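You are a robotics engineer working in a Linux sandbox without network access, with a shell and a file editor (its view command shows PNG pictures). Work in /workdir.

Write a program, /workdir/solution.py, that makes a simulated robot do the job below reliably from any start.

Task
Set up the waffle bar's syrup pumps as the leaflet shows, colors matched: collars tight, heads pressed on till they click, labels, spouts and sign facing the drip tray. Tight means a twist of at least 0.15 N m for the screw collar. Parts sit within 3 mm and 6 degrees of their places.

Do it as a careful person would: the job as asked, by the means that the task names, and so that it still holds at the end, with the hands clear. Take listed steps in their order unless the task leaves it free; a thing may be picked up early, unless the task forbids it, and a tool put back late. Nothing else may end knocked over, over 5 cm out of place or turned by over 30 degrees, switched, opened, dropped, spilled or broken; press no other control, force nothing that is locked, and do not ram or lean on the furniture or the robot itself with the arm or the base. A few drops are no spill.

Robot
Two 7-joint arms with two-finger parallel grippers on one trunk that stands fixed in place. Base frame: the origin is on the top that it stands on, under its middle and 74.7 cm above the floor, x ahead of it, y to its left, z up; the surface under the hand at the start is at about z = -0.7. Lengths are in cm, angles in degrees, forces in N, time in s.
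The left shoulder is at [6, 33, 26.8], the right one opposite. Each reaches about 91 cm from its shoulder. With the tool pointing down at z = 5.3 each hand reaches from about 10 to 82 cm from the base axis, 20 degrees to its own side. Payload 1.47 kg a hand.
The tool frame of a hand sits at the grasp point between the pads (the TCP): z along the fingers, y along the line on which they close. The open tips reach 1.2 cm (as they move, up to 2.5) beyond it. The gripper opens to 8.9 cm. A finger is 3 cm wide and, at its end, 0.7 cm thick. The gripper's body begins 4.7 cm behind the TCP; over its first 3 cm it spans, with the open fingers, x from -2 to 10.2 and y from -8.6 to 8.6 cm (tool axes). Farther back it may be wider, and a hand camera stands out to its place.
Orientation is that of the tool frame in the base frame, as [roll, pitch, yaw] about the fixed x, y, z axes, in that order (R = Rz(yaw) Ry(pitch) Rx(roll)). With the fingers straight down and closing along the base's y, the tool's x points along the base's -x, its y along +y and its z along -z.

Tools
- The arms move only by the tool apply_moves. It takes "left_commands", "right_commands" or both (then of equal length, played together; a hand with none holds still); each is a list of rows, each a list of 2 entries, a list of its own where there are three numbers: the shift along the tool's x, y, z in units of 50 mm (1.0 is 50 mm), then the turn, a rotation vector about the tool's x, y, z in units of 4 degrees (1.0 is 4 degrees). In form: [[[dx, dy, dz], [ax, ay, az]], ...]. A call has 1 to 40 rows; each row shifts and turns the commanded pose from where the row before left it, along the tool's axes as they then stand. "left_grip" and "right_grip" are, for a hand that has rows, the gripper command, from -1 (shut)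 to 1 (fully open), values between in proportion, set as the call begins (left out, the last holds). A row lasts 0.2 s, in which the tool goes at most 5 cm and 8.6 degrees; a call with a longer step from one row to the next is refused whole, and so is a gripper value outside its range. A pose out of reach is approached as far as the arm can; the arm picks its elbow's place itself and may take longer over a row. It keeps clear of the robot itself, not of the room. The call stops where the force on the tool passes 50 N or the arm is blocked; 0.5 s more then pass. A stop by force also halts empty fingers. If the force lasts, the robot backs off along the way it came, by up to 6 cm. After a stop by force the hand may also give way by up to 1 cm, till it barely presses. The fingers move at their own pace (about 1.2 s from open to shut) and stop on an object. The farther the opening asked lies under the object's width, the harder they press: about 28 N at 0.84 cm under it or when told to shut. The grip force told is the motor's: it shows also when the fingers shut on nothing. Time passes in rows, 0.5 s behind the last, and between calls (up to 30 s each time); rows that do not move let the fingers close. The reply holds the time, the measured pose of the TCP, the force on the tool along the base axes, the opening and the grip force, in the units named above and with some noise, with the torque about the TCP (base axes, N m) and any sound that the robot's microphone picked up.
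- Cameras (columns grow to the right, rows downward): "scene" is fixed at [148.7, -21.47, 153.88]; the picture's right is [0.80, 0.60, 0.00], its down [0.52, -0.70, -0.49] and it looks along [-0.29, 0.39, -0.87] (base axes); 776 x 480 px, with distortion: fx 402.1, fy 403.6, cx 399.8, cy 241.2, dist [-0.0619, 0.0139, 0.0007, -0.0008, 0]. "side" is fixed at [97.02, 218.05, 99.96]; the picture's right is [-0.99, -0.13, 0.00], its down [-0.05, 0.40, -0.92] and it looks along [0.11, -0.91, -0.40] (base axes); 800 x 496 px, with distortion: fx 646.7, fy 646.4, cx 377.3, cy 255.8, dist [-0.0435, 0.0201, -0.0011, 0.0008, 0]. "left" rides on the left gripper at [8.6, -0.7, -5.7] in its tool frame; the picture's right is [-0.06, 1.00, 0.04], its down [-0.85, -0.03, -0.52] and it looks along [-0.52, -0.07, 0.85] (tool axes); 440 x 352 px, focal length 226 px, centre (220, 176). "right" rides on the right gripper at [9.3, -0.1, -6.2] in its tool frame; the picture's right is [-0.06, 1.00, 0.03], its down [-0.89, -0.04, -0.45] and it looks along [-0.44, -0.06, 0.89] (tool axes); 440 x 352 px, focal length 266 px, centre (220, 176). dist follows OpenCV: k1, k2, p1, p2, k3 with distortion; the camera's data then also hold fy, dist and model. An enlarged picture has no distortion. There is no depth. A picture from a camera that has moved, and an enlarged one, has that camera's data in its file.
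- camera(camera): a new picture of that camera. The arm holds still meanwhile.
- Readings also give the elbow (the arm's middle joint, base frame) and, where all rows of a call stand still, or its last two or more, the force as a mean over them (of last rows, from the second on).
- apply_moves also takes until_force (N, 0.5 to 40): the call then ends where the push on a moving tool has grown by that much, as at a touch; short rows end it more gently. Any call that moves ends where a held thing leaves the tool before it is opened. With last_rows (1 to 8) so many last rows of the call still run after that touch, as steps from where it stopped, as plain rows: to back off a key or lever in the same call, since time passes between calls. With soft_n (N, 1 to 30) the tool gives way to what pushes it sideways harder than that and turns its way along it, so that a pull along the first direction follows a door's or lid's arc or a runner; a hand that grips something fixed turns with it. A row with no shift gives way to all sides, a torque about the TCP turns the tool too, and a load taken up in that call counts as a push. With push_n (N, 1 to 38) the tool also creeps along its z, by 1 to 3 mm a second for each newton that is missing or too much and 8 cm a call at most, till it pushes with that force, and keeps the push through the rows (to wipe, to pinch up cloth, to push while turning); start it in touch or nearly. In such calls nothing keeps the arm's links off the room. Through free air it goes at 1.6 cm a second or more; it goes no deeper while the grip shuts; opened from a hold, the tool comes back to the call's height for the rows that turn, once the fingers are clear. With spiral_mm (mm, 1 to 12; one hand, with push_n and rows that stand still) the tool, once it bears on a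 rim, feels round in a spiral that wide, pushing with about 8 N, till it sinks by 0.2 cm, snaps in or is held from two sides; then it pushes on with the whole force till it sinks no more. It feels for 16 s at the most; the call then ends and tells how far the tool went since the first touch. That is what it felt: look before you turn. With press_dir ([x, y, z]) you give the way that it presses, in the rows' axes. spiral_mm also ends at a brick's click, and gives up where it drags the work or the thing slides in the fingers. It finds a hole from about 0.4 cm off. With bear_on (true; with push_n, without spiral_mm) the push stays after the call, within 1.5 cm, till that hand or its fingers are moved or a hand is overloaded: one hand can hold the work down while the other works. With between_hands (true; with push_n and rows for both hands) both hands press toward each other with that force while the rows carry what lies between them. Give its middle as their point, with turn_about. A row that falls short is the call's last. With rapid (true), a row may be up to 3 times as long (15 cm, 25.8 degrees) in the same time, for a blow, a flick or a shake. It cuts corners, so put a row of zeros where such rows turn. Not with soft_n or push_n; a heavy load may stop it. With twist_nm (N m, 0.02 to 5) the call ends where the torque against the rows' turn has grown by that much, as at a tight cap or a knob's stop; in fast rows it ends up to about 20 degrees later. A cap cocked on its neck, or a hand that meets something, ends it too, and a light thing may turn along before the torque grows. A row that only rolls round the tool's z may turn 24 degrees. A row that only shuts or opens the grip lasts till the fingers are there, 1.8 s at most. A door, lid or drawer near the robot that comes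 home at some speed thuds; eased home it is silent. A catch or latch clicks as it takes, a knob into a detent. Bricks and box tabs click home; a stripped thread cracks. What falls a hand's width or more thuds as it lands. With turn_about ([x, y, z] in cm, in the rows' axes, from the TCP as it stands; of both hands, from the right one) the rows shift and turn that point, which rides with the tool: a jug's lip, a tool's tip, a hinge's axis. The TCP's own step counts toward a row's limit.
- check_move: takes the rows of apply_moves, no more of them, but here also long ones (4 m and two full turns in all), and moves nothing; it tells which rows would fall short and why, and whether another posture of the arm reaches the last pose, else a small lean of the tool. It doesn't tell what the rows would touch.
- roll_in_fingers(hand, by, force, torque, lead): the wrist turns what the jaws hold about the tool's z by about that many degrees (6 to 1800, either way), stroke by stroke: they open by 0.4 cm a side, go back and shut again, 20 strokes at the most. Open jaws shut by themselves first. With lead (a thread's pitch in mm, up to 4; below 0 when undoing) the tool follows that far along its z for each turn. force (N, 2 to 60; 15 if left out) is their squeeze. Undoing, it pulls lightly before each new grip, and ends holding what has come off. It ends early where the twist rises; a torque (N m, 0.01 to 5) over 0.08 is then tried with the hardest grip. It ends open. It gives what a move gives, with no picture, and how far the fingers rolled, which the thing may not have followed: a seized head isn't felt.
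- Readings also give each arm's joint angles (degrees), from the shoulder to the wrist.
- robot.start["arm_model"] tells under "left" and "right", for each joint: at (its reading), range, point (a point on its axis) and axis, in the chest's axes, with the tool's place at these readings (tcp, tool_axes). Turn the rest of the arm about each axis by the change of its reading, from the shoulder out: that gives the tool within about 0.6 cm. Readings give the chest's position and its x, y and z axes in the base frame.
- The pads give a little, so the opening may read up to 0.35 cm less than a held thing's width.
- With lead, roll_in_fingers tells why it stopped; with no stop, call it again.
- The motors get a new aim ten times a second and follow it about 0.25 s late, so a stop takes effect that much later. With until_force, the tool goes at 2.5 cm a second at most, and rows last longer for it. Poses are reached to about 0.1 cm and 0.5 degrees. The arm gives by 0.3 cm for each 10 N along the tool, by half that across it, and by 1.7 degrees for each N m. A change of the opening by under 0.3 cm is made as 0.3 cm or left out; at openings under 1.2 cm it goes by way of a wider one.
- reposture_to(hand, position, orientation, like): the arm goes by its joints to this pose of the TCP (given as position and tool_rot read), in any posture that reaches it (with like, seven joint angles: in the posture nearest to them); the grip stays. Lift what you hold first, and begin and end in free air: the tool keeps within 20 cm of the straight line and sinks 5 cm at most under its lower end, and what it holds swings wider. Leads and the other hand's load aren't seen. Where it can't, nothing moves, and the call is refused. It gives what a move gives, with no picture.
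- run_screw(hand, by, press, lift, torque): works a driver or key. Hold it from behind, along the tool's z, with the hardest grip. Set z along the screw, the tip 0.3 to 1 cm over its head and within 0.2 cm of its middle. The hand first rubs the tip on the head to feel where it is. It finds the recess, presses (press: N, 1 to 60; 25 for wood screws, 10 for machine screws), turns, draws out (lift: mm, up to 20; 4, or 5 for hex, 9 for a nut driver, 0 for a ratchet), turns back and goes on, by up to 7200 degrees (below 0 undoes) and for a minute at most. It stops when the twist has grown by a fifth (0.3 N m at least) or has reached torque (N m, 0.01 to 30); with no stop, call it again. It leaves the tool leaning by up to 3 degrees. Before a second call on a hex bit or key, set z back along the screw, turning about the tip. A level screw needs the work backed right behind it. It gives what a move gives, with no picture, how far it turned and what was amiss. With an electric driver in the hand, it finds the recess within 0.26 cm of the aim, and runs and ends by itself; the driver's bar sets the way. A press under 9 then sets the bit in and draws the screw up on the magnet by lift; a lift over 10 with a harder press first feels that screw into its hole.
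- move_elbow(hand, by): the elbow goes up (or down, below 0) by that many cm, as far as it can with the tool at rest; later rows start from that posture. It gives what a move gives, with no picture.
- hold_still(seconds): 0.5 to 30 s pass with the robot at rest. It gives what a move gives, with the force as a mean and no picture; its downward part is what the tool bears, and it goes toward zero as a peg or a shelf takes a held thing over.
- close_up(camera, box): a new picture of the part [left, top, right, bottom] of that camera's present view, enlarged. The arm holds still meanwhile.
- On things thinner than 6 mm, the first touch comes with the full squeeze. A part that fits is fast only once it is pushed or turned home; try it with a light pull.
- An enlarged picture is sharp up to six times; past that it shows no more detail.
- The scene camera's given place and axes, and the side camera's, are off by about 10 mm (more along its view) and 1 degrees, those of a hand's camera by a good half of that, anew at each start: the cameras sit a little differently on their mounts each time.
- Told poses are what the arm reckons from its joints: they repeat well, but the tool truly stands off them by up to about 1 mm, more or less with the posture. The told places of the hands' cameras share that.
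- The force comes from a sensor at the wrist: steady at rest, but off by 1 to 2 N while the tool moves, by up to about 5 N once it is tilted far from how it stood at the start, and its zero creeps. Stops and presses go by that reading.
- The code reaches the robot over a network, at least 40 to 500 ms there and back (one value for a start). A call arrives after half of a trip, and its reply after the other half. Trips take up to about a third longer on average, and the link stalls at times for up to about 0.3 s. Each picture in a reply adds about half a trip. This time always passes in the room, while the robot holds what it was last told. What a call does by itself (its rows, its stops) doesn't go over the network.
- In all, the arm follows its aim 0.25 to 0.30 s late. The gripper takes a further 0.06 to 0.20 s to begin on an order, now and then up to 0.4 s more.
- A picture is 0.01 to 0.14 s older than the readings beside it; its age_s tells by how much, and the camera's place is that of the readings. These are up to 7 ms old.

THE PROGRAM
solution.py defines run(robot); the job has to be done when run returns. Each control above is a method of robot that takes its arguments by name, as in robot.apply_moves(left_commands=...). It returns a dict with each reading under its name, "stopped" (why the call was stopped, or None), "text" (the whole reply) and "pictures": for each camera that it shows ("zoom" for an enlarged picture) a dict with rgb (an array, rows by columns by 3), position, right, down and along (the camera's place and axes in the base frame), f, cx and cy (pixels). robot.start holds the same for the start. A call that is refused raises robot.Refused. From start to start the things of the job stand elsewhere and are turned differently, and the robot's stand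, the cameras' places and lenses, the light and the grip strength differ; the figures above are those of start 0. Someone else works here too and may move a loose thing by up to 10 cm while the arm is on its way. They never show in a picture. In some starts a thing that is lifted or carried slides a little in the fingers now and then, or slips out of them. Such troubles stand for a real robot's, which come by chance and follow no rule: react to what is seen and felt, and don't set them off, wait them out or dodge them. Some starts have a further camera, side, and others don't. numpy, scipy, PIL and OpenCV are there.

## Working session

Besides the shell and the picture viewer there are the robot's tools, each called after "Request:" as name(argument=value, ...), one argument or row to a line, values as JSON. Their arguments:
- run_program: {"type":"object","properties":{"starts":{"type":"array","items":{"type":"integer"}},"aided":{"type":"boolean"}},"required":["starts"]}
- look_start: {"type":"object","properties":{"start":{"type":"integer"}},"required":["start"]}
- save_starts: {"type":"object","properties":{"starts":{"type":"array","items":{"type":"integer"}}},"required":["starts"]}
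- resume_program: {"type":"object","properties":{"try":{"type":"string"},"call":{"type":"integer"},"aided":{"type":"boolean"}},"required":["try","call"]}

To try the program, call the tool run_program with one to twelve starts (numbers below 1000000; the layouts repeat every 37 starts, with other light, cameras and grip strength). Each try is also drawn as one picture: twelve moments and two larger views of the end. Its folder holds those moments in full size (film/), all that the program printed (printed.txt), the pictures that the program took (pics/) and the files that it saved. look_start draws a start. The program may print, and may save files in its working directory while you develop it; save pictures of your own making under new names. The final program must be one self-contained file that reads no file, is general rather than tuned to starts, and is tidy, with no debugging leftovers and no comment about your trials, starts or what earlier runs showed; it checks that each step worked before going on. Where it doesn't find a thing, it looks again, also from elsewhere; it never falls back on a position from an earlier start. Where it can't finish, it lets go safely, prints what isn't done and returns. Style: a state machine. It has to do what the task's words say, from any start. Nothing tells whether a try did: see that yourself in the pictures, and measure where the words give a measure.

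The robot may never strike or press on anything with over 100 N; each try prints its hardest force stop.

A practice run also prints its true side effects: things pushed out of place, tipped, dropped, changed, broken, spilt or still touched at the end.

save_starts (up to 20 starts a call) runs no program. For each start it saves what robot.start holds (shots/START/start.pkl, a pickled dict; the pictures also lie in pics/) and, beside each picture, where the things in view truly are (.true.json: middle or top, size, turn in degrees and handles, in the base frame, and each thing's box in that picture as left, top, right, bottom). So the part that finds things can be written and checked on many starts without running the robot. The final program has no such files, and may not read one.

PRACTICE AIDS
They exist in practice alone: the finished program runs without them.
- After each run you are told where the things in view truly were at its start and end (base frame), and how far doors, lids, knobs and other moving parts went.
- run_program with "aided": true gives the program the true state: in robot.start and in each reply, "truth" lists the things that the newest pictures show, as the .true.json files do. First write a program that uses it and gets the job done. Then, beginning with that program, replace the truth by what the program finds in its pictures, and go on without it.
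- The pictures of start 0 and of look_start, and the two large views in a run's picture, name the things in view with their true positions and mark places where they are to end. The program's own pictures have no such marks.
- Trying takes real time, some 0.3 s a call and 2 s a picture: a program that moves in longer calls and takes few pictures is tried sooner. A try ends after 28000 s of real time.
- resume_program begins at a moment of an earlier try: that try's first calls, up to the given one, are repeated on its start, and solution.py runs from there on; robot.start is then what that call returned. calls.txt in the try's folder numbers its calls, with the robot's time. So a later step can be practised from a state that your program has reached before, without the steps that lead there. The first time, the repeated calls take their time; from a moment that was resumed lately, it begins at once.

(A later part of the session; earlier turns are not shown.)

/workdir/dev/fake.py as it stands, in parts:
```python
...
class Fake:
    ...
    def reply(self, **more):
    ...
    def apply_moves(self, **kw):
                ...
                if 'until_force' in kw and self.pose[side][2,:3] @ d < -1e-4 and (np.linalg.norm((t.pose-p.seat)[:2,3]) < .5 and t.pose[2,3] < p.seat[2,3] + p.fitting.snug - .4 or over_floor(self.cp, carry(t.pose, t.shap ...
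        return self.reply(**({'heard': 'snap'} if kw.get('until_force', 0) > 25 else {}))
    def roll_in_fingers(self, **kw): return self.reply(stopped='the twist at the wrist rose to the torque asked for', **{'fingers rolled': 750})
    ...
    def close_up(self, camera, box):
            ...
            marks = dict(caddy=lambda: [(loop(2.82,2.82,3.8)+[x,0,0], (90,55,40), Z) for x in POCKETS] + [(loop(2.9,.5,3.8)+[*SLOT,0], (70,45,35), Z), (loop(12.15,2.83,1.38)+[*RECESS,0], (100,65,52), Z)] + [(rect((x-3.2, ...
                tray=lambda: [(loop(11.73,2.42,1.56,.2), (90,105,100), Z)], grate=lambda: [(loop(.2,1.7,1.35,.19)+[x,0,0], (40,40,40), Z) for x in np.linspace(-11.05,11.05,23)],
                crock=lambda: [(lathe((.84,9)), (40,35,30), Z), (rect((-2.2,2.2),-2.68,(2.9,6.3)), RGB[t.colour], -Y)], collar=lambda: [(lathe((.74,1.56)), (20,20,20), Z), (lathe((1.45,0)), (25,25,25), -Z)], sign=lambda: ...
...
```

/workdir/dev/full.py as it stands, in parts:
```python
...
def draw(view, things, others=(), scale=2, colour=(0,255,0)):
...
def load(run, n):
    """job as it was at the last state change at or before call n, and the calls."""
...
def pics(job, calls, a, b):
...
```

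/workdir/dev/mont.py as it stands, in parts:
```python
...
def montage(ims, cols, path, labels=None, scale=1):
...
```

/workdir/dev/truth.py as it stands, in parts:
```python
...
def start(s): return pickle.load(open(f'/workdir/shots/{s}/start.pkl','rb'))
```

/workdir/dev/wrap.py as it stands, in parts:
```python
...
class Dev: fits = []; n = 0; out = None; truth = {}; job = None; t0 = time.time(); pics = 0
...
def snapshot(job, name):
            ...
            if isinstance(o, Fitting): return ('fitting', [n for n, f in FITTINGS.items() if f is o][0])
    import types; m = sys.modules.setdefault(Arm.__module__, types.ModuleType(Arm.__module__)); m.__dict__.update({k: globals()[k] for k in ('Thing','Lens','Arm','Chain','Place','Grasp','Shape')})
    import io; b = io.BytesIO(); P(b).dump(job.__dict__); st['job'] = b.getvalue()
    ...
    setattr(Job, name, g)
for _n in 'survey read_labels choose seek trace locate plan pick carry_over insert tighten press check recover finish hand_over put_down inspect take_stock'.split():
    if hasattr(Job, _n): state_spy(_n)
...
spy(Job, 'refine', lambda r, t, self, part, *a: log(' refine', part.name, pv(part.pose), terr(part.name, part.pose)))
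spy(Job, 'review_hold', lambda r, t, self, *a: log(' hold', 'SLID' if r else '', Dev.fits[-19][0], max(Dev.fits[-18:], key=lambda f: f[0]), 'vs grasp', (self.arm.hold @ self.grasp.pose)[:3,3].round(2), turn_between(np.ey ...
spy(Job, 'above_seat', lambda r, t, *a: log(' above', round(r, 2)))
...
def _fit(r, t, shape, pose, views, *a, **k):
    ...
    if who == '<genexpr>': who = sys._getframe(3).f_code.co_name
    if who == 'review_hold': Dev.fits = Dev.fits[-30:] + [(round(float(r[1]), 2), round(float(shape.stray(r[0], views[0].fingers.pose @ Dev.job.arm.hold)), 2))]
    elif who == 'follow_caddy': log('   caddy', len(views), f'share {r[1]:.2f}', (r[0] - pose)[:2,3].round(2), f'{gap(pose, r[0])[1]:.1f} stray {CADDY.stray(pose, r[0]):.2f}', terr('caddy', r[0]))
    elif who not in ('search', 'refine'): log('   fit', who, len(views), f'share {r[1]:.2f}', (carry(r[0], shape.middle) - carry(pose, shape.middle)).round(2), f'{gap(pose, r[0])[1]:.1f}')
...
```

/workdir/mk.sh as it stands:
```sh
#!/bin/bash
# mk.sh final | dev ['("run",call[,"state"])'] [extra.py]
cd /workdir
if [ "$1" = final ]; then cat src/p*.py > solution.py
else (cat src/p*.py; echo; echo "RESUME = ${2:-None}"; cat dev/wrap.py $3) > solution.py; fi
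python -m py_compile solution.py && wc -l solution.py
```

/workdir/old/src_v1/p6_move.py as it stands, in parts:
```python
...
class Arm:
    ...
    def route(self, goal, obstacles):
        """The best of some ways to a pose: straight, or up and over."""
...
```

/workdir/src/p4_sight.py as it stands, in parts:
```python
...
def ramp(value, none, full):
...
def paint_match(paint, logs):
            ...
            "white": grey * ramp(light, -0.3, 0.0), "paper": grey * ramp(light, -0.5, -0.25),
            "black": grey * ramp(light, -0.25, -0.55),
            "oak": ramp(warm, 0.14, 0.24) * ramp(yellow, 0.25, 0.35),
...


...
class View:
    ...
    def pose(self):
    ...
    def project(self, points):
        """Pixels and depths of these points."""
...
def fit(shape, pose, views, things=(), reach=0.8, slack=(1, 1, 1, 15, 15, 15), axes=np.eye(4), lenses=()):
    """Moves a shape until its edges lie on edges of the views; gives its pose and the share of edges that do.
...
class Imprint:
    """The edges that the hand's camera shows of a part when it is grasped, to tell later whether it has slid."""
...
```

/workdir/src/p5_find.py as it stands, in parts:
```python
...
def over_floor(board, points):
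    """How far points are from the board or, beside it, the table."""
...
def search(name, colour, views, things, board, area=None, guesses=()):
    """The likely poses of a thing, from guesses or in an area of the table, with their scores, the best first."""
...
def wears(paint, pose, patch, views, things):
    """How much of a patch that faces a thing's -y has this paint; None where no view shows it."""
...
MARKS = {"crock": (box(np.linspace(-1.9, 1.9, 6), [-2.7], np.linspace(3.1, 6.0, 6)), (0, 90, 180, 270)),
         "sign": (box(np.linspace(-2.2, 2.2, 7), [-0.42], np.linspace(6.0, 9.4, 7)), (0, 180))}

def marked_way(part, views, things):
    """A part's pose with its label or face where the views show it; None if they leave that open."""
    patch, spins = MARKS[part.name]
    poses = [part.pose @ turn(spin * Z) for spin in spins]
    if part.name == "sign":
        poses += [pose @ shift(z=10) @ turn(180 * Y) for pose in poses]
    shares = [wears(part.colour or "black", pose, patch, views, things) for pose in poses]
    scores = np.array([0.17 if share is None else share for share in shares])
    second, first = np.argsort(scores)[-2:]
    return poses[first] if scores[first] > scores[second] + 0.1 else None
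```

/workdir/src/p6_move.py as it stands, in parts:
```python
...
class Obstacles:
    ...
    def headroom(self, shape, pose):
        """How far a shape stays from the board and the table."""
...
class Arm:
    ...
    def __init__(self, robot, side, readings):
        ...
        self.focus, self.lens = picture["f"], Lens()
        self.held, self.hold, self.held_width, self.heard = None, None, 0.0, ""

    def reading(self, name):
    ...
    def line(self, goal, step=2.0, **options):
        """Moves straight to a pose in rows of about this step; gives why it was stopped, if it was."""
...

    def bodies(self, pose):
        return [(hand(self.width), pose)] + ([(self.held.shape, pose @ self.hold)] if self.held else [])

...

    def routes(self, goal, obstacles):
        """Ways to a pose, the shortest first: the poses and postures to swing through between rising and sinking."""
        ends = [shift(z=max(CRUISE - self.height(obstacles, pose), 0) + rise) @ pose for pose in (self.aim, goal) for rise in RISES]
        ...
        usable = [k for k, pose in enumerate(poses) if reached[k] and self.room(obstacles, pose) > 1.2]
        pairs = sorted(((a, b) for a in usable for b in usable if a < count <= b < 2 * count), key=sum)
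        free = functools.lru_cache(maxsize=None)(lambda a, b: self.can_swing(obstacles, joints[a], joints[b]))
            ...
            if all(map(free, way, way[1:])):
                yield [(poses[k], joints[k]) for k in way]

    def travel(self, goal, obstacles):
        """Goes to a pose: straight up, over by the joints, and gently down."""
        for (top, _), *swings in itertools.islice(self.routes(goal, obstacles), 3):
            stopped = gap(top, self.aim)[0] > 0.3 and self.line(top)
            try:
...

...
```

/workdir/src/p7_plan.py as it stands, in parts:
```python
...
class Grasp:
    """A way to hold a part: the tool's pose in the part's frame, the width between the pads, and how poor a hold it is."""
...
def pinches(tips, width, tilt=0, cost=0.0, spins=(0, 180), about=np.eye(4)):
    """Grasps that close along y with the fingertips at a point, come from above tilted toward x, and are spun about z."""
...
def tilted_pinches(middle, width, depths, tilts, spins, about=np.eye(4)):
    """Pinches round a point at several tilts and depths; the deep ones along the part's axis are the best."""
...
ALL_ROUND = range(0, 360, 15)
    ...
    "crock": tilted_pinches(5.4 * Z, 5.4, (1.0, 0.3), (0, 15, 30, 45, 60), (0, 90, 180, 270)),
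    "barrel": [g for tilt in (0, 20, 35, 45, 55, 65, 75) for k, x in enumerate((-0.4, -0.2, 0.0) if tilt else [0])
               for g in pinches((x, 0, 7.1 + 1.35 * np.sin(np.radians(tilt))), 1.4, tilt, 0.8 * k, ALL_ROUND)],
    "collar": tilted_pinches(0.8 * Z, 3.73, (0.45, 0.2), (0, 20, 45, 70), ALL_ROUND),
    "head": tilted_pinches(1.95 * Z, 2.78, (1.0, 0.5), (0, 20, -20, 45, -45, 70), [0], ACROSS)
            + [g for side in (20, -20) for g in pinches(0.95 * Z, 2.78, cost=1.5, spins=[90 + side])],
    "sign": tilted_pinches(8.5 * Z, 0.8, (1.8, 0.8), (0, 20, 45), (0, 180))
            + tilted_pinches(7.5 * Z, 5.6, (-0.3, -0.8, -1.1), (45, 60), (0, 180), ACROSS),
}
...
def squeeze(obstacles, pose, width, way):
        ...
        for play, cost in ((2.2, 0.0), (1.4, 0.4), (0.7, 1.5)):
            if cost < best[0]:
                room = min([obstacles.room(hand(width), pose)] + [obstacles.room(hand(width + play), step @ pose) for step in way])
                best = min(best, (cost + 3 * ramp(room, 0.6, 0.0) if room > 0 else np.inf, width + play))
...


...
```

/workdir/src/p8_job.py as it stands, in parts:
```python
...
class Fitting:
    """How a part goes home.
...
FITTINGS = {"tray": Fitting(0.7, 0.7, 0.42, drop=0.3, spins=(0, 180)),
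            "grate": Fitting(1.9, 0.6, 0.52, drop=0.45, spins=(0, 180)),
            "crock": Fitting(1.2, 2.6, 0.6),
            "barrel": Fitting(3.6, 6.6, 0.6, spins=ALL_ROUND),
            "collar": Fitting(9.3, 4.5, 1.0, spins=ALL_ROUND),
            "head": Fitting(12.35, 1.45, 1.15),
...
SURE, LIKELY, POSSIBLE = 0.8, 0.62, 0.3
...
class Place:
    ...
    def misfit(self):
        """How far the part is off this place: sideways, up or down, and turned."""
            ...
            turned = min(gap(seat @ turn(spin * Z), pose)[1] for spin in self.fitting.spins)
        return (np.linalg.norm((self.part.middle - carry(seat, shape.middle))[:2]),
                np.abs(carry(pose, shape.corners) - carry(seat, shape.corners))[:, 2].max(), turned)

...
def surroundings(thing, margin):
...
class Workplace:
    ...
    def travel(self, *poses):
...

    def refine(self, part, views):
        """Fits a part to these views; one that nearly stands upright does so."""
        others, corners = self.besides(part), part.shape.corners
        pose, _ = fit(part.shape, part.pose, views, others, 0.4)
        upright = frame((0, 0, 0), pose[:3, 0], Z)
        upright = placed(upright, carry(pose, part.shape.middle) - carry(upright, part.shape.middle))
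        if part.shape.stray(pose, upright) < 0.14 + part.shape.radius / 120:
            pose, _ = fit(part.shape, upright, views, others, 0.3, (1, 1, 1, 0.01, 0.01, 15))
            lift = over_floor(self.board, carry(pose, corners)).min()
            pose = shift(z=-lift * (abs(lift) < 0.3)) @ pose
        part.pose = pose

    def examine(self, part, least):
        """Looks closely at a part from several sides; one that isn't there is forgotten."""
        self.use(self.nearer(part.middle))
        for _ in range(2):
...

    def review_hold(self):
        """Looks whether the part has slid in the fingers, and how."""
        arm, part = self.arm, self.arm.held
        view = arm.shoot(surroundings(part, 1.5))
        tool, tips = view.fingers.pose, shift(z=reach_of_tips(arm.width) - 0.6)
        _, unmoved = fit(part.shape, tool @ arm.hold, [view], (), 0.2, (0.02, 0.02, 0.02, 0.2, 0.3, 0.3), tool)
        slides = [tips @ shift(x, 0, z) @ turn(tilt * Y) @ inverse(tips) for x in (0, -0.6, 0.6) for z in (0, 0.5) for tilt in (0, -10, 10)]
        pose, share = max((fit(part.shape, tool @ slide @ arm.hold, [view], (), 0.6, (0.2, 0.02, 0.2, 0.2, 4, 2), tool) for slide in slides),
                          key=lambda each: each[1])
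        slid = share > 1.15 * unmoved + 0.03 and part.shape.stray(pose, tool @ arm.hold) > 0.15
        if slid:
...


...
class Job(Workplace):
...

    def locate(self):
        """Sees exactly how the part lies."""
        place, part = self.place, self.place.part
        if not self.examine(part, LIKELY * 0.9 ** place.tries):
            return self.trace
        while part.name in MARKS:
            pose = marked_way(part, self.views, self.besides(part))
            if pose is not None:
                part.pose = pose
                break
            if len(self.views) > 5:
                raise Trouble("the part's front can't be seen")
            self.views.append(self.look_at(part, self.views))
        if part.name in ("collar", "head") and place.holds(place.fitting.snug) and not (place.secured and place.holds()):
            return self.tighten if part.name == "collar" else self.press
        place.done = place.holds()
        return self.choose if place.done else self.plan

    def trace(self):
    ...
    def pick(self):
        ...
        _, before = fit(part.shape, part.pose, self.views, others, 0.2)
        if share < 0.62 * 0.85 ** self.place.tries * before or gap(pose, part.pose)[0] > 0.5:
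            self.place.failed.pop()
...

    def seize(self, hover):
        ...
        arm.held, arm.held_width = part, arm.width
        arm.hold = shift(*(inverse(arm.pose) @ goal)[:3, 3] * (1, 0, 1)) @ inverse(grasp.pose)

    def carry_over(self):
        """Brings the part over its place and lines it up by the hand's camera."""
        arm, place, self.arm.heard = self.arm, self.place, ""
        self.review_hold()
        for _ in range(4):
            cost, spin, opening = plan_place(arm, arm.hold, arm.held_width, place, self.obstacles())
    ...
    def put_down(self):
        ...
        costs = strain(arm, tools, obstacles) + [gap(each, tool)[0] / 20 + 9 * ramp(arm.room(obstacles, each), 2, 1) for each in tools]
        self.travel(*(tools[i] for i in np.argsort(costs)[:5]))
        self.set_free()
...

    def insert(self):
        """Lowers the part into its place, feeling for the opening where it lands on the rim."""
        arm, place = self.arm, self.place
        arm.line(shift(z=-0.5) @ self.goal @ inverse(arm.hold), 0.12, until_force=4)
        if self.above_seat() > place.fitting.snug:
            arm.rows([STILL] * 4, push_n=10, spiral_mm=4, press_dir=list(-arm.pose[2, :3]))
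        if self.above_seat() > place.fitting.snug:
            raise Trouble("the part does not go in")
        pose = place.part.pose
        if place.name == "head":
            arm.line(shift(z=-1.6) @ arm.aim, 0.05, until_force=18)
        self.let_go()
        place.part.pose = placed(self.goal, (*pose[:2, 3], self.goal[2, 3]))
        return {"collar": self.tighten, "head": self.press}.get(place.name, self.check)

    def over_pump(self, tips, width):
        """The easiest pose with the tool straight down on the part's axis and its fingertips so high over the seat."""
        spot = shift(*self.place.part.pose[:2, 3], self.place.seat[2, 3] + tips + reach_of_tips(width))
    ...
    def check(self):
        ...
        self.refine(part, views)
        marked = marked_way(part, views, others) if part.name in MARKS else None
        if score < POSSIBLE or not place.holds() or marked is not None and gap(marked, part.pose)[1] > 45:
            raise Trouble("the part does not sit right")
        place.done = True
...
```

Request:
run_program(
  starts=[115],
)

```text
start 115: the program ran to its end; ended at 43 s after 13 calls; force stops 0; side effects: none; picture: runs/024_start115/film.png
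truly, at the start (base frame, cm): maple syrup crock middle [30.3, -36.2, 4.3], turned -106.0 degrees; blueberry syrup crock middle [28.8, -23.6, 3.9], turned -105.0 degrees; strawberry syrup crock middle [39.0, -17.7, 4.7], turned -82.0 degrees; pump barrel middle [32.7, 27.0, 0.5], turned 78.0 degrees; pump barrel middle [60.6, 35.6, 1.3], turned -97.0 degrees; pump barrel middle [66.2, 31.9, 1.3], turned -27.0 degrees; long drip tray middle [60.4, -24.4, 1.1], turned 84.0 degrees; drip grate middle [63.4, 4.4, 0.9], turned 84.0 degrees; waffle bar sign middle [39.1, -30.7, 5.6], turned -96.0 degrees; screw collar middle [71.3, 20.1, 1.0], turned -157.0 degrees; screw collar middle [42.6, 41.7, 1.0], turned -128.0 degrees; screw collar middle [58.7, 48.0, 0.2], turned -150.0 degrees; orange pump head middle [60.0, 22.9, 1.4], turned -93.0 degrees; blue pump head middle [53.3, 37.8, 1.4], turned -30.0 degrees; red pump head middle [73.1, 27.7, 1.4], turned 21.0 degrees; syrup caddy middle [47.1, 3.9, 2.1], turned 84.0 degrees
truly, at the end (base frame, cm): maple syrup crock middle [30.3, -36.2, 4.3], turned -106.0 degrees; blueberry syrup crock middle [28.8, -23.6, 3.9], turned -105.0 degrees; strawberry syrup crock middle [39.0, -17.7, 4.7], turned -82.0 degrees; pump barrel middle [32.7, 27.0, 0.5], turned 78.0 degrees; pump barrel middle [60.6, 35.6, 1.3], turned -97.0 degrees; pump barrel middle [66.2, 31.9, 1.3], turned -27.0 degrees; long drip tray middle [60.4, -24.4, 1.1], turned 84.0 degrees; drip grate middle [63.4, 4.4, 0.9], turned 84.0 degrees; waffle bar sign middle [39.1, -30.7, 5.6], turned -96.0 degrees; screw collar middle [71.3, 20.1, 1.0], turned -157.0 degrees; screw collar middle [42.6, 41.7, 1.0], turned -128.0 degrees; screw collar middle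 [58.7, 48.0, 0.2], turned -150.0 degrees; orange pump head middle [60.0, 22.9, 1.4], turned -93.0 degrees; blue pump head middle [53.3, 37.8, 1.4], turned -30.0 degrees; red pump head middle [73.1, 27.7, 1.4], turned 21.0 degrees; syrup bar leaflet middle [19.7, 4.0, 12.6], turned 87.0 degrees
023_start115 left
ok 0 [  -2.    8.    1.  119.   64.   97. -132.] [  -3.    8.    2.  119.   64.   97. -132.]
023_start118 left
ok 0 [  15.   13.    2.  114.   69.   92. -129.] [  11.   13.    7.  114.   68.   91. -129.]
023_start112 left
ok 0 [  22.    6.    1.   96.   54.   93. -108.] [  20.    6.    4.   96.   54.   93. -107.]
```

```bash
cd /workdir && grep -h -A2 "spiral_mm" runs/0{18,22,23}*/trace.txt | grep -v "^--" | sed -E "s/apply 4 \{'push_n.*\]\} \[/[/" | cut -c1-330 | awk 'NR%3!=0' | head -40
```

```text
 102    !r [51.77, 4.64, 3.99] [179.1, -1.5, 93.9] F [4.3, -6.9, 8.3] w 0.33 {'the right tool went since the first touch': [-0.42, -0.45, -0.15], 'stops so far': 1}
 102  above 0.1
 143    !l [51.7, 5.27, 4.15] [180.0, -2.4, -84.9] F [-0.1, 0.1, 0.5] w 0.27 {'stopped': 'stopped in row 4 (left hand): it sank and bears again, or is held from two sides; the commanded pose is now the measured one', 'the left tool went since the first touch': [-0.51, -0.01, -0.76], 'stops so far': 1, 'stopped in row 4 (left han
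 143  above 0.16
 181    !l [51.6, 4.99, 4.18] [179.8, -1.7, -85.2] F [0.1, 0.5, 0.8] w 0.27 {'stopped': 'stopped in row 4 (left hand): it sank and bears again, or is held from two sides; the commanded pose is now the measured one', 'the left tool went since the first touch': [-0.62, -0.13, -0.76], 'stops so far': 1, 'stopped in row 4 (left hand
 181  above 0.17
 223    !l [51.75, 5.15, 4.14] [-179.5, 1.3, 94.9] F [-0.3, -0.3, 0.8] w 0.27 {'stopped': 'stopped in row 4 (left hand): it sank and bears again, or is held from two sides; the commanded pose is now the measured one', 'the left tool went since the first touch': [-0.61, 0.1, -0.79], 'stops so far': 1, 'stopped in row 4 (left hand
 223  above 0.07
 145    !r [36.65, -15.15, 9.09] [179.9, 15.3, -91.6] F [-0.6, 0.0, -2.0] w 5.39 {'stopped': 'stopped in row 4 (right hand): it sank and bears again, or is held from two sides; the commanded pose is now the measured one', 'the right tool went since the first touch': [-0.13, -0.02, -2.25], 'stopped in row 4 (right hand)': 'it san
 145  above 0.13
 179    !r [37.01, -6.12, 8.35] [-180.0, -0.4, 87.7] F [0.0, 0.2, -1.8] w 5.39 {'stopped': 'stopped in row 4 (right hand): it sank and bears again, or is held from two sides; the commanded pose is now the measured one', 'the right tool went since the first touch': [-0.1, -0.01, -2.21], 'stopped in row 4 (right hand)': 'it sank a
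 179  above 0.09
 213    !r [37.28, 2.48, 8.42] [179.8, 0.6, 87.6] F [0.1, 0.0, -1.9] w 5.39 {'stopped': 'stopped in row 4 (right hand): it sank and bears again, or is held from two sides; the commanded pose is now the measured one', 'the right tool went since the first touch': [-0.12, 0.0, -2.19], 'stopped in row 4 (right hand)': 'it sank and b
 213  above 0.08
 484    !l [36.84, -14.69, 17.02] [179.7, -1.2, 177.4] F [-0.4, -1.0, 0.9] w 2.79 {'stopped': 'stopped in row 4 (left hand): it sank and bears again, or is held from two sides; the commanded pose is now the measured one', 'the left tool went since the first touch': [-0.14, 0.08, -0.8], 'stopped in row 4 (left hand)': 'it sank an
 484  above 0.63
 604    !r [37.72, 10.53, 11.49] [-179.8, 0.2, 87.6] F [0.0, -0.3, 0.1] w 0.81 {'stopped': 'stopped in row 4 (right hand): it sank and bears again, or is held from two sides; the commanded pose is now the measured one', 'the right tool went since the first touch': [0.02, -0.11, -1.74], 'stops so far': '3, the hardest at 68 N', '
 604  above 0.06
 330    !r [53.58, 0.93, 4.57] [179.1, -4.8, 85.0] F [-0.6, 0.4, 0.8] w 0.27 {'stopped': 'it sank and bears again, or is held from two sides', 'the right tool went since the first touch': [0.0, 0.02, -1.19]}
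 330  above -0.91
 195    !r [42.26, -4.44, 7.97] [-179.8, -1.7, 5.0] F [-0.5, 0.6, -1.9] w 5.4 {'stopped': 'it sank and bears again, or is held from two sides', 'the right tool went since the first touch': [-0.05, -0.14, -2.16]}
 195  above -0.18
 262    !r [41.01, 12.75, 7.95] [-179.5, 0.1, 94.7] F [-0.5, 0.3, -2.0] w 5.4 {'stopped': 'it sank and bears again, or is held from two sides', 'the right tool went since the first touch': [-0.09, 0.01, -2.18]}
 262  above -0.11
 208    !r [38.17, -13.79, 7.34] [179.8, 28.4, 173.6] F [-0.2, -0.5, -0.3] w 5.4 {'stopped': 'it sank and bears again, or is held from two sides', 'the right tool went since the first touch': [-0.16, -0.09, -2.03]}
 208  above 0.26
 242    !r [39.56, -5.25, 7.65] [180.0, 0.1, -96.3] F [-0.1, -0.3, -2.1] w 5.4 {'stopped': 'it sank and bears again, or is held from two sides', 'the right tool went since the first touch': [-0.19, 0.1, -2.32]}
 242  above 0.09
 342    !l [38.88, -5.91, 19.61] [180.0, -55.7, 38.7] F [3.4, 1.4, 7.4] w 1.41 {'the left tool went since the first touch': [0.03, -0.04, -0.12]}
 342  above 6.24
 690    !l [40.34, -5.23, 15.88] [-179.9, 6.0, 173.9] F [-2.8, -0.1, 7.4] w 2.76 {'the left tool went since the first touch': [0.74, 0.05, -0.31]}
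 690  above 0.9
 733    !r [39.66, -5.67, 17.87] [-179.9, -3.8, -6.3] F [-1.3, 0.2, 7.3] w 2.76 {'the right tool went since the first touch': [-0.07, -0.2, -0.04]}
 733  above 2.43
 212    !r [40.01, -1.11, 8.31] [180.0, -1.6, 1.4] F [0.2, 0.6, -1.7] w 5.39 {'stopped': 'it sank and bears again, or is held from two sides', 'the right tool went since the first touch': [0.07, -0.13, -2.11]}
 212  above -0.05
  94    !r [51.07, -0.65, 4.81] [-178.6, 0.0, 84.0] F [-0.4, 0.6, 1.0] w 5.4 {'stopped': 'it sank and bears again, or is held from two sides', 'the right tool went since the first touch': [0.17, -0.16, -0.6]}
  94  above -0.06
 166    !r [42.92, 0.24, 7.83] [-179.8, 13.3, -94.2] F [1.5, 0.7, 6.7] w 5.4 {'the right tool went since the first touch': [-0.08, -0.05, -0.05]}
 166  above 0.19
```

```bash
cd /workdir && export OMP_NUM_THREADS=1 && cat > dev/ed.py <<'E'
def edit(p, *pairs):
    p='/workdir/'+p; s=open(p).read()
    for a,b in zip(pairs[::2],pairs[1::2]):
        assert s.count(a)==1,(p,s.count(a),a)
        s=s.replace(a,b)
    open(p,'w').write(s)
def method(p, name, new):
    """replace a def (any indent) by name"""
    import re
    p='/workdir/'+p; s=open(p).read()
    ms=list(re.finditer(r'^( *)def %s\('%name,s,re.M)); assert len(ms)==1,(name,len(ms))
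    m=ms[0]; e=re.compile(r'\n+(?= {0,%d}\S)|\n*\Z'%len(m[1])).search(s,m.end())
    open(p,'w').write(s[:m.start()]+new.strip('\n')+s[e.start():])
E
python - <<'E'
from dev.ed import *
edit('src/p4_sight.py','''            "black": grey * ramp(light, -0.25, -0.55),''','''            "black": grey * ramp(light, -0.25, -0.55), "slate": ramp(warm, 0.16, 0.06),''')
edit('src/p5_find.py','part.colour or "black"','part.colour or "slate"')
edit('src/p6_move.py','''    def routes(self, goal, obstacles):
        """Ways to a pose, the shortest first: the poses and postures to swing through between rising and sinking."""''',
'''    def route(self, goal, obstacles, level):
        """The lowest way to a pose from some level up: the poses and postures to swing through between rising and sinking."""''',
'''if a < count <= b < 2 * count), key=sum)''','''if a < count <= b < 2 * count and a + b - count >= level),
                       key=lambda pair: pair[0] ** 2 + (pair[1] - count) ** 2)''',
'''                yield [(poses[k], joints[k]) for k in way]
''','''                return [(poses[k], joints[k]) for k in way]
        raise NoWay(f"the {self.side} arm has no free way")
''',
'''        for (top, _), *swings in itertools.islice(self.routes(goal, obstacles), 3):
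''','''        for level in (0, 2, 3, 4, 6):
            (top, _), *swings = self.route(goal, obstacles, level)
''',
'''        self.held, self.hold, self.held_width, self.heard = None, None, 0.0, ""
''','''        self.held, self.hold, self.imprint, self.held_width, self.heard = None, None, None, 0.0, ""
''',
'''    def bodies(self, pose):''','''    def bear_down(self, most):
        """Pushes down harder and harder, giving way sideways, until something clicks or the push is this hard."""
        rest = self.reading("force")
        for _ in range(int(6 + most / 3)):
            force = self.reading("force") - rest
            if "snap" in self.heard or force[2] > most or self.line(shift(*0.025 * force[:2], -0.2) @ self.aim):
                break
        self.line(self.pose)

    def bodies(self, pose):''')
edit('src/p7_plan.py',
'''    "barrel": [g for tilt in (0, 20, 35, 45, 55, 65, 75) for k, x in enumerate((-0.4, -0.2, 0.0) if tilt else [0])
               for g in pinches((x, 0, 7.1 + 1.35 * np.sin(np.radians(tilt))), 1.4, tilt, 0.8 * k, ALL_ROUND)],
    "collar": tilted_pinches(0.8 * Z, 3.73, (0.45, 0.2), (0, 20, 45, 70), ALL_ROUND),
''','''    "barrel": [Grasp(g.pose, g.width, g.cost + 1.5 * (g.pose[2, 0] > 0.5))
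               for tilt in (0, 20, 35, 45, 55, 65, 75) for k, x in enumerate((-0.6, -0.35, -0.1) if tilt else [0])
               for g in pinches((x, 0, 7.25 + 1.35 * np.sin(np.radians(tilt))), 1.4, tilt, 0.8 * k, ALL_ROUND)],
    "collar": tilted_pinches(0.8 * Z, 3.73, (0.45, 0.2), (0, 20, 45, 70), ALL_ROUND)
              + [g for x in (0.5, 0.9) for g in pinches((x, 0, 0.35), 3.73, cost=2 * x, spins=ALL_ROUND)],
''',
'''            + [g for side in (20, -20) for g in pinches(0.95 * Z, 2.78, cost=1.5, spins=[90 + side])],
''','''            + [g for side in (20, -20) for g in pinches(0.95 * Z, 2.78, cost=1.5, spins=[90 + side])]
            + [g for x in (0.7, -0.7) for g in pinches((x, 0, 0.95), 2.78, cost=2, spins=(70, 90, 110))],
''',
'''            if cost < best[0]:
                room =''','''            if cost < best[0] and obstacles.headroom(hand(width + play), pose) > 0.1:
                room =''')
E
cat > dev/t_x.py <<'E'
from dev.full import *
import re
job,calls,st=load('023_start113',482); job.use=lambda a:None
t=time.time(); job.plan(); print(pv(job.place.part.pose@job.grasp.pose),job.grasp.cost,job.opening,time.time()-t)
for r in ('111','115','116','117','118','120'):
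    L=open(f'runs/023_start{r}/trace.txt').read()
    n=int(re.findall(r'(\d+) == locate \[sign',L)[0]); m=int(re.findall(r'(\d+)  marked',L[L.index('== locate [sign'):])[0])
    job,calls,st=load('023_start'+r,n); V=pics(job,calls,n,m); p=job.place.part; job.refine(p,V); o=job.besides(p,arms=False)
    patch=MARKS['sign'][0]; P=[p.pose@turn(s*Z) for s in (0,180)]; P+=[q@shift(z=10)@turn(180*Y) for q in P]
    print(r,[w if w is None else round(float(w),2) for q in P for w in [wears('slate',q,patch,V,o)]],pv(marked_way(p,V,o)),[t['yaw'] for t in V[-1].truth if 'sign' in t['name']])
E
python -m dev.t_x
```

```text
[34.49 36.26  3.09] z[-0.  0. -1.] yaw0.0 1.8 5.93 4.8759284019470215Traceback (most recent call last):
  File "<frozen runpy>", line 203, in _run_module_as_main
  File "<frozen runpy>", line 88, in _run_code
  File "/workdir/dev/t_x.py", line 10, in <module>
    print(r,[w if w is None else round(float(w),2) for q in P for w in [wears('slate',q,patch,V,o)]],pv(marked_way(p,V,o)),[t['yaw'] for t in V[-1].truth if 'sign' in t['name']])
                                                                                                        ~~~~~~~~~~^^^^^^^
  File "/workdir/tmp/full.py", line 1726, in g
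    t = time.process_time(); r = f(*a, **k); after(r, time.process_time() - t, *a, **k); return r
                                 ~^^^^^^^^^
  File "/workdir/tmp/full.py", line 676, in marked_way
    patch, spins = MARKS[part.name]
                   ~~~~~^^^^^^^^^^^
KeyError: 'head'
```

```bash
cd /workdir && export OMP_NUM_THREADS=1 && sed -i "s/p=job.place.part;/p=[t for t in job.things if t.name=='sign'][0];/; 3,4d" dev/t_x.py && python -m dev.t_x
```

```text
Traceback (most recent call last):
  File "/workdir/dev/t_x.py", line 8, in <module>
    print(r,[w if w is None else round(float(w),2) for q in P for w in [wears('slate',q,patch,V,o)]],pv(marked_way(p,V,o)),[t['yaw'] for t in V[-1].truth if 'sign' in t['name']])
                                                                                                     ~~^^^^^^^^^^^^^^^^^^^
  File "/workdir/tmp/full.py", line 1640, in pv
    def pv(T): return f"{T[:3,3].round(2)} z{T[:3,2].round(2)} yaw{np.degrees(np.arctan2(T[1,0],T[0,0])):.1f}"
                         ~^^^^^^
TypeError: 'NoneType' object is not subscriptable
```

```bash
cd /workdir && export OMP_NUM_THREADS=1 && sed -i "s/pv(marked_way(p,V,o))/pv(p.pose)/" dev/t_x.py && cat >> dev/t_x.py <<'E'
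    if r in('111','116'):
        for v in V:
            im=draw(v,[p]); 
            for q,c in ((P[0],(255,0,0)),(P[1],(0,0,255))):
                if angle(-q[:3,1],v.pose[:3,3]-p.middle)<90:
                    for x in v.project(carry(q,patch))[0]*2: cv2.circle(im,tuple(x.astype(int)),2,c,-1)
            ims.append(im)
montage(ims,3,'tmp/m.png',None,.45)
E
sed -i 's/^import re/import re; ims=[]/' dev/t_x.py; python -m dev.t_x
```

```text
111 [0.0, None, 0.0, None] [ 43.79 -27.24   0.51] z[0. 0. 1.] yaw94.8 [-85.0]
115 [0.0, None, 0.0, None] [ 39.12 -30.79   0.58] z[0. 0. 1.] yaw83.8 [-96.0]
116 [0.0, None, 0.0, None] [ 40.85 -34.66   0.38] z[ 0. -0.  1.] yaw88.5 [-91.0]
117 [0.0, None, 0.0, None] [ 39.19 -36.51   0.51] z[-0. -0.  1.] yaw85.6 [-95.0]
118 [0.0, None, 0.0, None] [ 38.99 -26.73   0.77] z[-0. -0.  1.] yaw88.7 [-92.0]
120 [0.0, 0.97, 0.0, 0.5] [ 36.43 -35.81   0.5 ] z[ 0. -0.  1.] yaw84.5 [-96.0]
```

View /workdir/tmp/m.png

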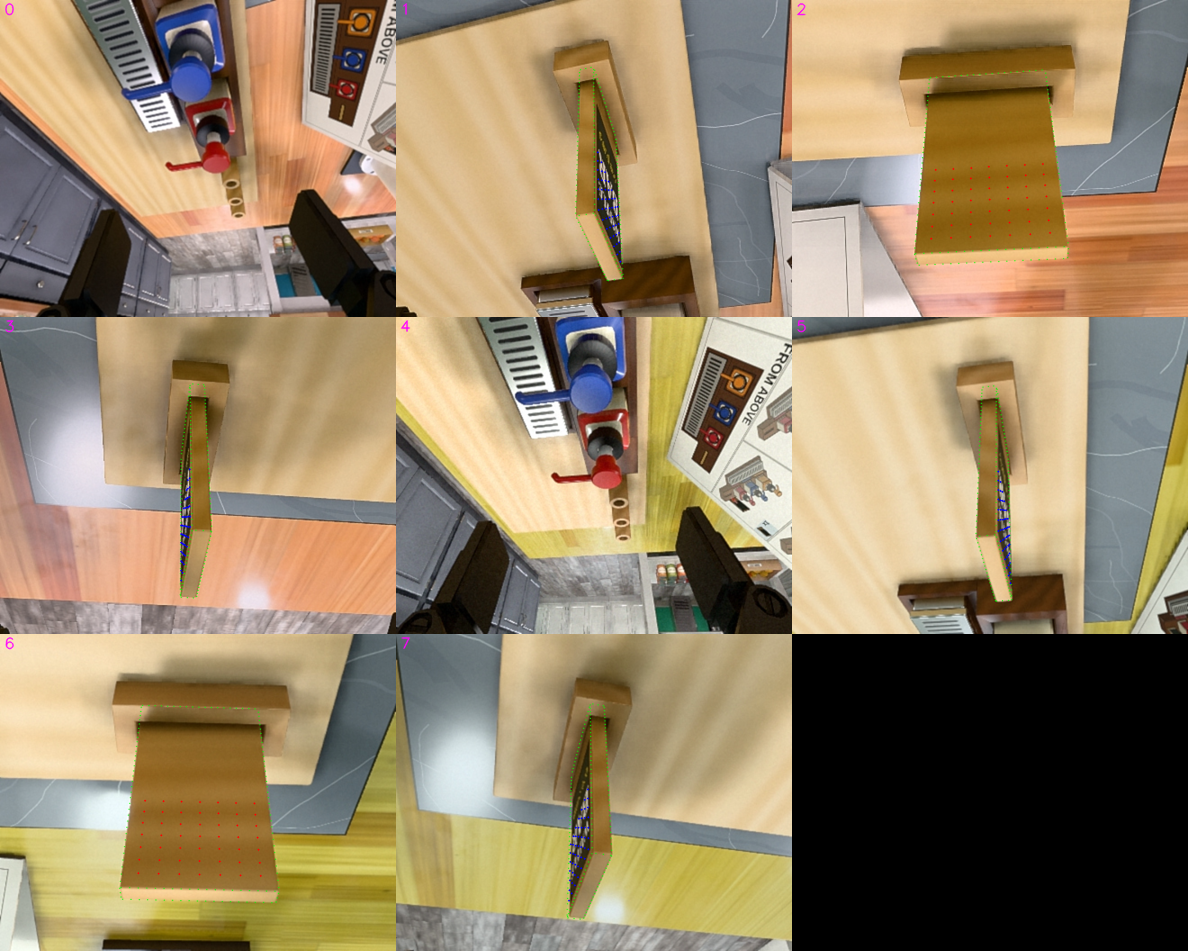

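```bash
cd /workdir && export OMP_NUM_THREADS=1 && python - <<'E'
from dev.ed import *
method('src/p5_find.py','marked_way','''
def marked_way(part, views, things):
    """A part's pose with its label or face where the views show it, and whether they leave no doubt of that."""
    patch, spins = MARKS[part.name]
    poses = [part.pose @ turn(spin * Z) for spin in spins]
    if part.name == "sign":
        poses = [pose for pose in poses + [pose @ shift(z=10) @ turn(180 * Y) for pose in poses] if pose[2, 2] > -0.95]
    shares = [wears(part.colour or "slate", pose, patch, views, things) for pose in poses]
    scores = np.array([0.17 if share is None else share for share in shares])
    second, first = np.argsort(scores)[-2:]
    return poses[first], scores[first] > scores[second] + 0.1
''')
P='src/p8_job.py'
edit(P,'''            "crock": Fitting(1.2, 2.6, 0.6),
            "barrel": Fitting(3.6, 6.6, 0.6, spins=ALL_ROUND),''','''            "crock": Fitting(1.2, 2.6, 0.7),
            "barrel": Fitting(3.6, 6.6, 0.7, spins=ALL_ROUND),''',
'''        return (np.linalg.norm((self.part.middle - carry(seat, shape.middle))[:2]),
''','''        return (np.linalg.norm((carry(pose, shape.middle * Z) - carry(seat, shape.middle * Z))[:2]),
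''',
'''        marked = marked_way(part, views, others) if part.name in MARKS else None
        if score < POSSIBLE or not place.holds() or marked is not None and gap(marked, part.pose)[1] > 45:
''','''        marked, sure = marked_way(part, views, others) if part.name in MARKS else (part.pose, True)
        if score < POSSIBLE or not place.holds() or sure and gap(marked, part.pose)[1] > 45:
''')
method(P,'holds','''
    def holds(self):
        """Whether the part sits here as it should."""
        return bool(np.all(np.array(self.misfit()) < (0.45, 0.35, 4.0 if self.name == "head" else 5.5)))

    def bears(self):
        """Whether a collar or a head is on its pump, if not yet home."""
        aside = np.linalg.norm((self.part.pose - self.seat)[:2, 3])
        return (self.name in ("collar", "head") and aside < 0.7 and angle(self.part.pose[:3, 2], Z) < 12
                and abs((self.part.pose - self.seat)[2, 3]) < self.fitting.snug)
''')
method(P,'refine','''
    def refine(self, part, views):
        """Fits a part to these views; one that nearly stands upright does so, and a round one keeps its spin."""
        others, corners = self.besides(part), part.shape.corners
        slips = (0, -1, 1, -2, 2) if part.name == "grate" else [0]
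        fits = [fit(part.shape, part.pose @ shift(slip), views, others, 0.4) for slip in slips]
        pose = fits[np.argmax([share - 0.005 * abs(slip) for slip, (_, share) in zip(slips, fits)])][0]
        upright = frame((0, 0, 0), pose[:3, 0], Z)
        upright = placed(upright, carry(pose, part.shape.middle) - carry(upright, part.shape.middle))
        if part.shape.stray(pose, upright) < 0.14 + part.shape.radius / 120:
            pose, _ = fit(part.shape, upright, views, others, 0.3, (1, 1, 1, 0.01, 0.01, 15))
            lift = over_floor(self.board, carry(pose, corners)).min()
            pose = shift(z=-lift * (abs(lift) < 0.3)) @ pose
        part.pose = frame(pose[:3, 3], part.pose[:3, 0], pose[:3, 2]) if FITTINGS[part.name].spins is ALL_ROUND else pose
''')
method(P,'review_hold','''
    def review_hold(self):
        """Looks whether the part has slid in the fingers, and allows for that."""
        arm, part = self.arm, self.arm.held
        slide = arm.imprint.slide(arm.shoot(surroundings(part, 1.5)), reach_of_tips(arm.width))
        if slide is not None:
            arm.hold = slide @ arm.hold
            part.pose = arm.pose @ arm.hold
        return slide is not None
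''')
method(P,'locate','''
    def locate(self):
        """Sees exactly how the part lies."""
        place, part = self.place, self.place.part
        if not self.examine(part, LIKELY * 0.9 ** place.tries):
            return self.trace
        while part.name in MARKS:
            part.pose, sure = marked_way(part, self.views, self.besides(part))
            if sure:
                break
            if len(self.views) > 5:
                raise Trouble("the part's front can't be seen")
            self.views.append(self.look_at(part, self.views, -part.pose[:3, 1]))
        if place.bears() and not (place.secured and place.holds()):
            return self.tighten if part.name == "collar" else self.aim_spout
        place.done = place.holds()
        return self.choose if place.done else self.plan
''')
edit(P,'''        if share < 0.62 * 0.85 ** self.place.tries * before or''','''        if share < (0.3 if part.name == "collar" else 0.6) * 0.85 ** self.place.tries * before or''',
'''        arm.hold = shift(*(inverse(arm.pose) @ goal)[:3, 3] * (1, 0, 1)) @ inverse(grasp.pose)
''','''        arm.hold = shift(*(inverse(arm.pose) @ goal)[:3, 3] * (1, 0, 1)) @ inverse(grasp.pose)
        arm.imprint = Imprint(part.shape, arm.hold, arm.shoot(surroundings(part, 1.5)))
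''',
'''        arm, place, self.arm.heard = self.arm, self.place, ""
        self.review_hold()
''','''        arm, place, self.arm.heard = self.arm, self.place, ""
''',
'''        self.travel(*(tools[i] for i in np.argsort(costs)[:5]))''','''        self.travel(*(shift(z=CRUISE - 1) @ tools[i] for i in np.argsort(costs)[:5]))''')
method(P,'insert','''
    def insert(self):
        """Lowers the part into its place, feeling for the opening where it lands on the rim."""
        arm, place, snug = self.arm, self.place, self.place.fitting.snug
        arm.line(shift(z=-0.5) @ self.goal @ inverse(arm.hold), 0.12, until_force=4)
        if self.above_seat() > snug:
            felt = arm.rows([STILL] * 4, push_n=10, spiral_mm=4, press_dir=list(-arm.pose[2, :3]))
            if self.above_seat() > snug + 0.4 * ("sank" in str(felt)) and "snap" not in arm.heard:
                raise Trouble("the part does not go in")
        pose = place.part.pose
        if place.name == "head":
            arm.bear_down(16)
            place.secured = "snap" in arm.heard
        self.let_go()
        place.part.pose = placed(self.goal, (*pose[:2, 3], self.goal[2, 3]))
        return self.check if place.secured else {"collar": self.tighten, "head": self.press}.get(place.name, self.check)
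''')
method(P,'press','''
    def aim_spout(self):
        """Turns a head on its stem until its spout faces the tray."""
        arm, place, part = self.arm, self.place, self.place.part
        if place.misfit()[2] > 3:
            part.pose, self.opening = frame(part.pose[:3, 3], part.pose[:3, 0], Z), 5.0
            grasps = GRASPS["head"][:2]
            self.grasp = grasps[np.argmin(strain(arm, [part.pose @ grasp.pose for grasp in grasps], self.obstacles()))]
            hover = shift(z=5) @ self.grasp.pose
            self.travel(part.pose @ hover)
            self.seize(hover)
            arm.held, part.pose = None, placed(place.seat, part.pose[:3, 3])
            arm.line(part.pose @ inverse(arm.hold), twist_nm=0.3)
            self.let_go()
        return self.press

    def press(self):
        """Presses on the head with the shut fingertips until it clicks."""
        arm, place, self.arm.heard = self.arm, self.place, ""
        tool = self.over_pump(2.1, 0)
        arm.grip(0)
        self.travel(shift(z=3) @ tool)
        if not arm.line(tool, 0.15, until_force=4):
            raise Trouble("the head is not on its stem")
        arm.bear_down(20 if place.secured else 41)
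        arm.line(shift(z=5) @ tool, 1.0)
        place.secured = place.secured or "snap" in arm.heard or place.tries > 2
        if not place.secured:
            raise Trouble("the head does not click")
        return self.check
''')
edit('dev/wrap.py',"Dev.fits[-19][0], max(Dev.fits[-18:], key=lambda f: f[0])","Dev.fits[-1], max(Dev.fits[-28:-1])",
"""    if who == 'review_hold': Dev.fits = Dev.fits[-30:] + [(round(float(r[1]), 2), round(float(shape.stray(r[0], views[0].fingers.pose @ Dev.job.arm.hold)), 2))]
""","""    if who in ('slide', 'trial'): Dev.fits = Dev.fits[-30:] + [round(float(r[1]), 2)]
""","inspect take_stock'","inspect take_stock aim_spout'")
s=open('dev/wrap.py').read().replace("'Grasp','Shape')","'Grasp','Shape','Imprint')"); open('dev/wrap.py','w').write(s)
edit('dev/fake.py',"return self.reply(**({'heard': 'snap'} if kw.get('until_force', 0) > 25 else {}))","return self.reply(**({'heard': 'snap', 'stopped': 'touch'} if self.w[side] == 0 and kw.get('until_force', 0) == 4 else {}))","loop(11.73,2.42,1.56,.2)","loop(11.73,2.42,1.75,.2)")
E
grep -n "== \(carry_over\|pick\) \[orange pump's head" runs/023_start118/trace.txt
cat > dev/e10.py <<'E'

_check = Job.check
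def check(self):
    nxt = _check(self)
    if self.place.name == 'head' and not hasattr(Dev, 'twisted'):
        Dev.twisted = 1; p = self.place; p.done = False; keep = p.spot; p.spot = p.spot @ turn(15 * Z)
        self.aim_spout(); p.spot = keep
    return nxt
Job.check = check
E
./mk.sh dev '("023_start118",470)' dev/e10.py
```

```text
770: 454 == pick [orange pump's head] left 1585s
784: 464 == carry_over [orange pump's head] left 1602s
1793 solution.py
```

Request:
resume_program(
  try="023_start118",
  call=470,
  aided=true,
)

```text
start 118: the program ran to its end; ended at 1410 s after 207 calls; force stops 1, the hardest at 50 N; side effects: none; picture: runs/025_start118/film.png
truly, at the start (base frame, cm): maple syrup crock middle [35.1, -19.1, 4.9], turned -24.0 degrees; blueberry syrup crock middle [32.4, -35.9, 4.1], turned -7.0 degrees; strawberry syrup crock middle [48.6, -20.0, 4.9], turned 88.0 degrees; pump barrel middle [26.7, 33.2, 0.7], turned -155.0 degrees; pump barrel middle [38.3, 49.3, 1.1], turned 129.0 degrees; pump barrel middle [57.2, 51.1, 0.6], turned -70.0 degrees; long drip tray middle [59.7, -18.8, 1.3], turned 88.0 degrees; drip grate middle [60.5, 10.2, 1.1], turned 88.0 degrees; waffle bar sign middle [38.9, -26.7, 5.8], turned -92.0 degrees; screw collar middle [64.9, 42.6, 1.2], turned -107.0 degrees; screw collar middle [61.4, 50.1, 0.4], turned -67.0 degrees; screw collar middle [48.4, 50.4, 0.8], turned 158.0 degrees; orange pump head middle [52.6, 35.9, 1.6], turned 123.0 degrees; blue pump head middle [66.4, 4.0, 1.6], turned -9.0 degrees; red pump head middle [50.6, 42.9, 1.6], turned 119.0 degrees; syrup bar leaflet middle [19.5, -2.3, 12.8], turned 91.0 degrees
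truly, at the end (base frame, cm): maple syrup crock middle [40.1, -3.8, 6.1], turned 87.0 degrees; blueberry syrup crock middle [40.4, 4.6, 6.1], turned 89.0 degrees; strawberry syrup crock middle [40.6, 13.1, 6.1], turned 89.0 degrees; pump barrel middle [40.6, 13.2, 9.1], turned -111.0 degrees; pump barrel middle [40.2, -3.8, 9.1], turned -33.0 degrees; pump barrel middle [40.4, 4.7, 9.1], turned -37.0 degrees; long drip tray middle [48.2, 4.5, 2.0], turned 89.0 degrees; drip grate middle [48.3, 4.5, 3.0], turned 89.0 degrees; waffle bar sign middle [38.9, -26.7, 5.8], turned -92.0 degrees; screw collar middle [40.1, -3.8, 10.4], turned 91.0 degrees; screw collar middle [40.6, 13.1, 10.4], turned 46.0 degrees; screw collar middle [40.4, 4.6, 10.4], turned -39.0 degrees; orange pump head middle [42.2, -3.8, 14.0], turned 89.0 degrees; blue pump head middle [42.4, 4.6, 14.0], turned 89.0 degrees; red pump head middle [42.6, 13.1, 14.0], turned 88.0 degrees; syrup bar leaflet middle [20.2, -2.6, 12.8], turned 93.0 degrees
time() - t, *a, **k); return r
                                             ~~~~~^^^^^^^^^^^^^^^^^^^^^^^^^^^^^^^^^^^^^
  File "solution.py", line 1754, in <lambda>
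    spy(globals(), 'marked_way', lambda r, t, *a: log(' marked', None if r is None else pv(r)))
                                                                                        ~~^^^
  File "solution.py", line 1649, in pv
    def pv(T): return f"{T[:3,3].round(2)} z{T[:3,2].round(2)} yaw{np.degrees(np.arctan2(T[1,0],T[0,0])):.1f}"
                         ~^^^^^^
TypeError: tuple indices must be integers or slices, not tuple

mem 179 calls 677 pics 38 real 1765s cpu 13s
```

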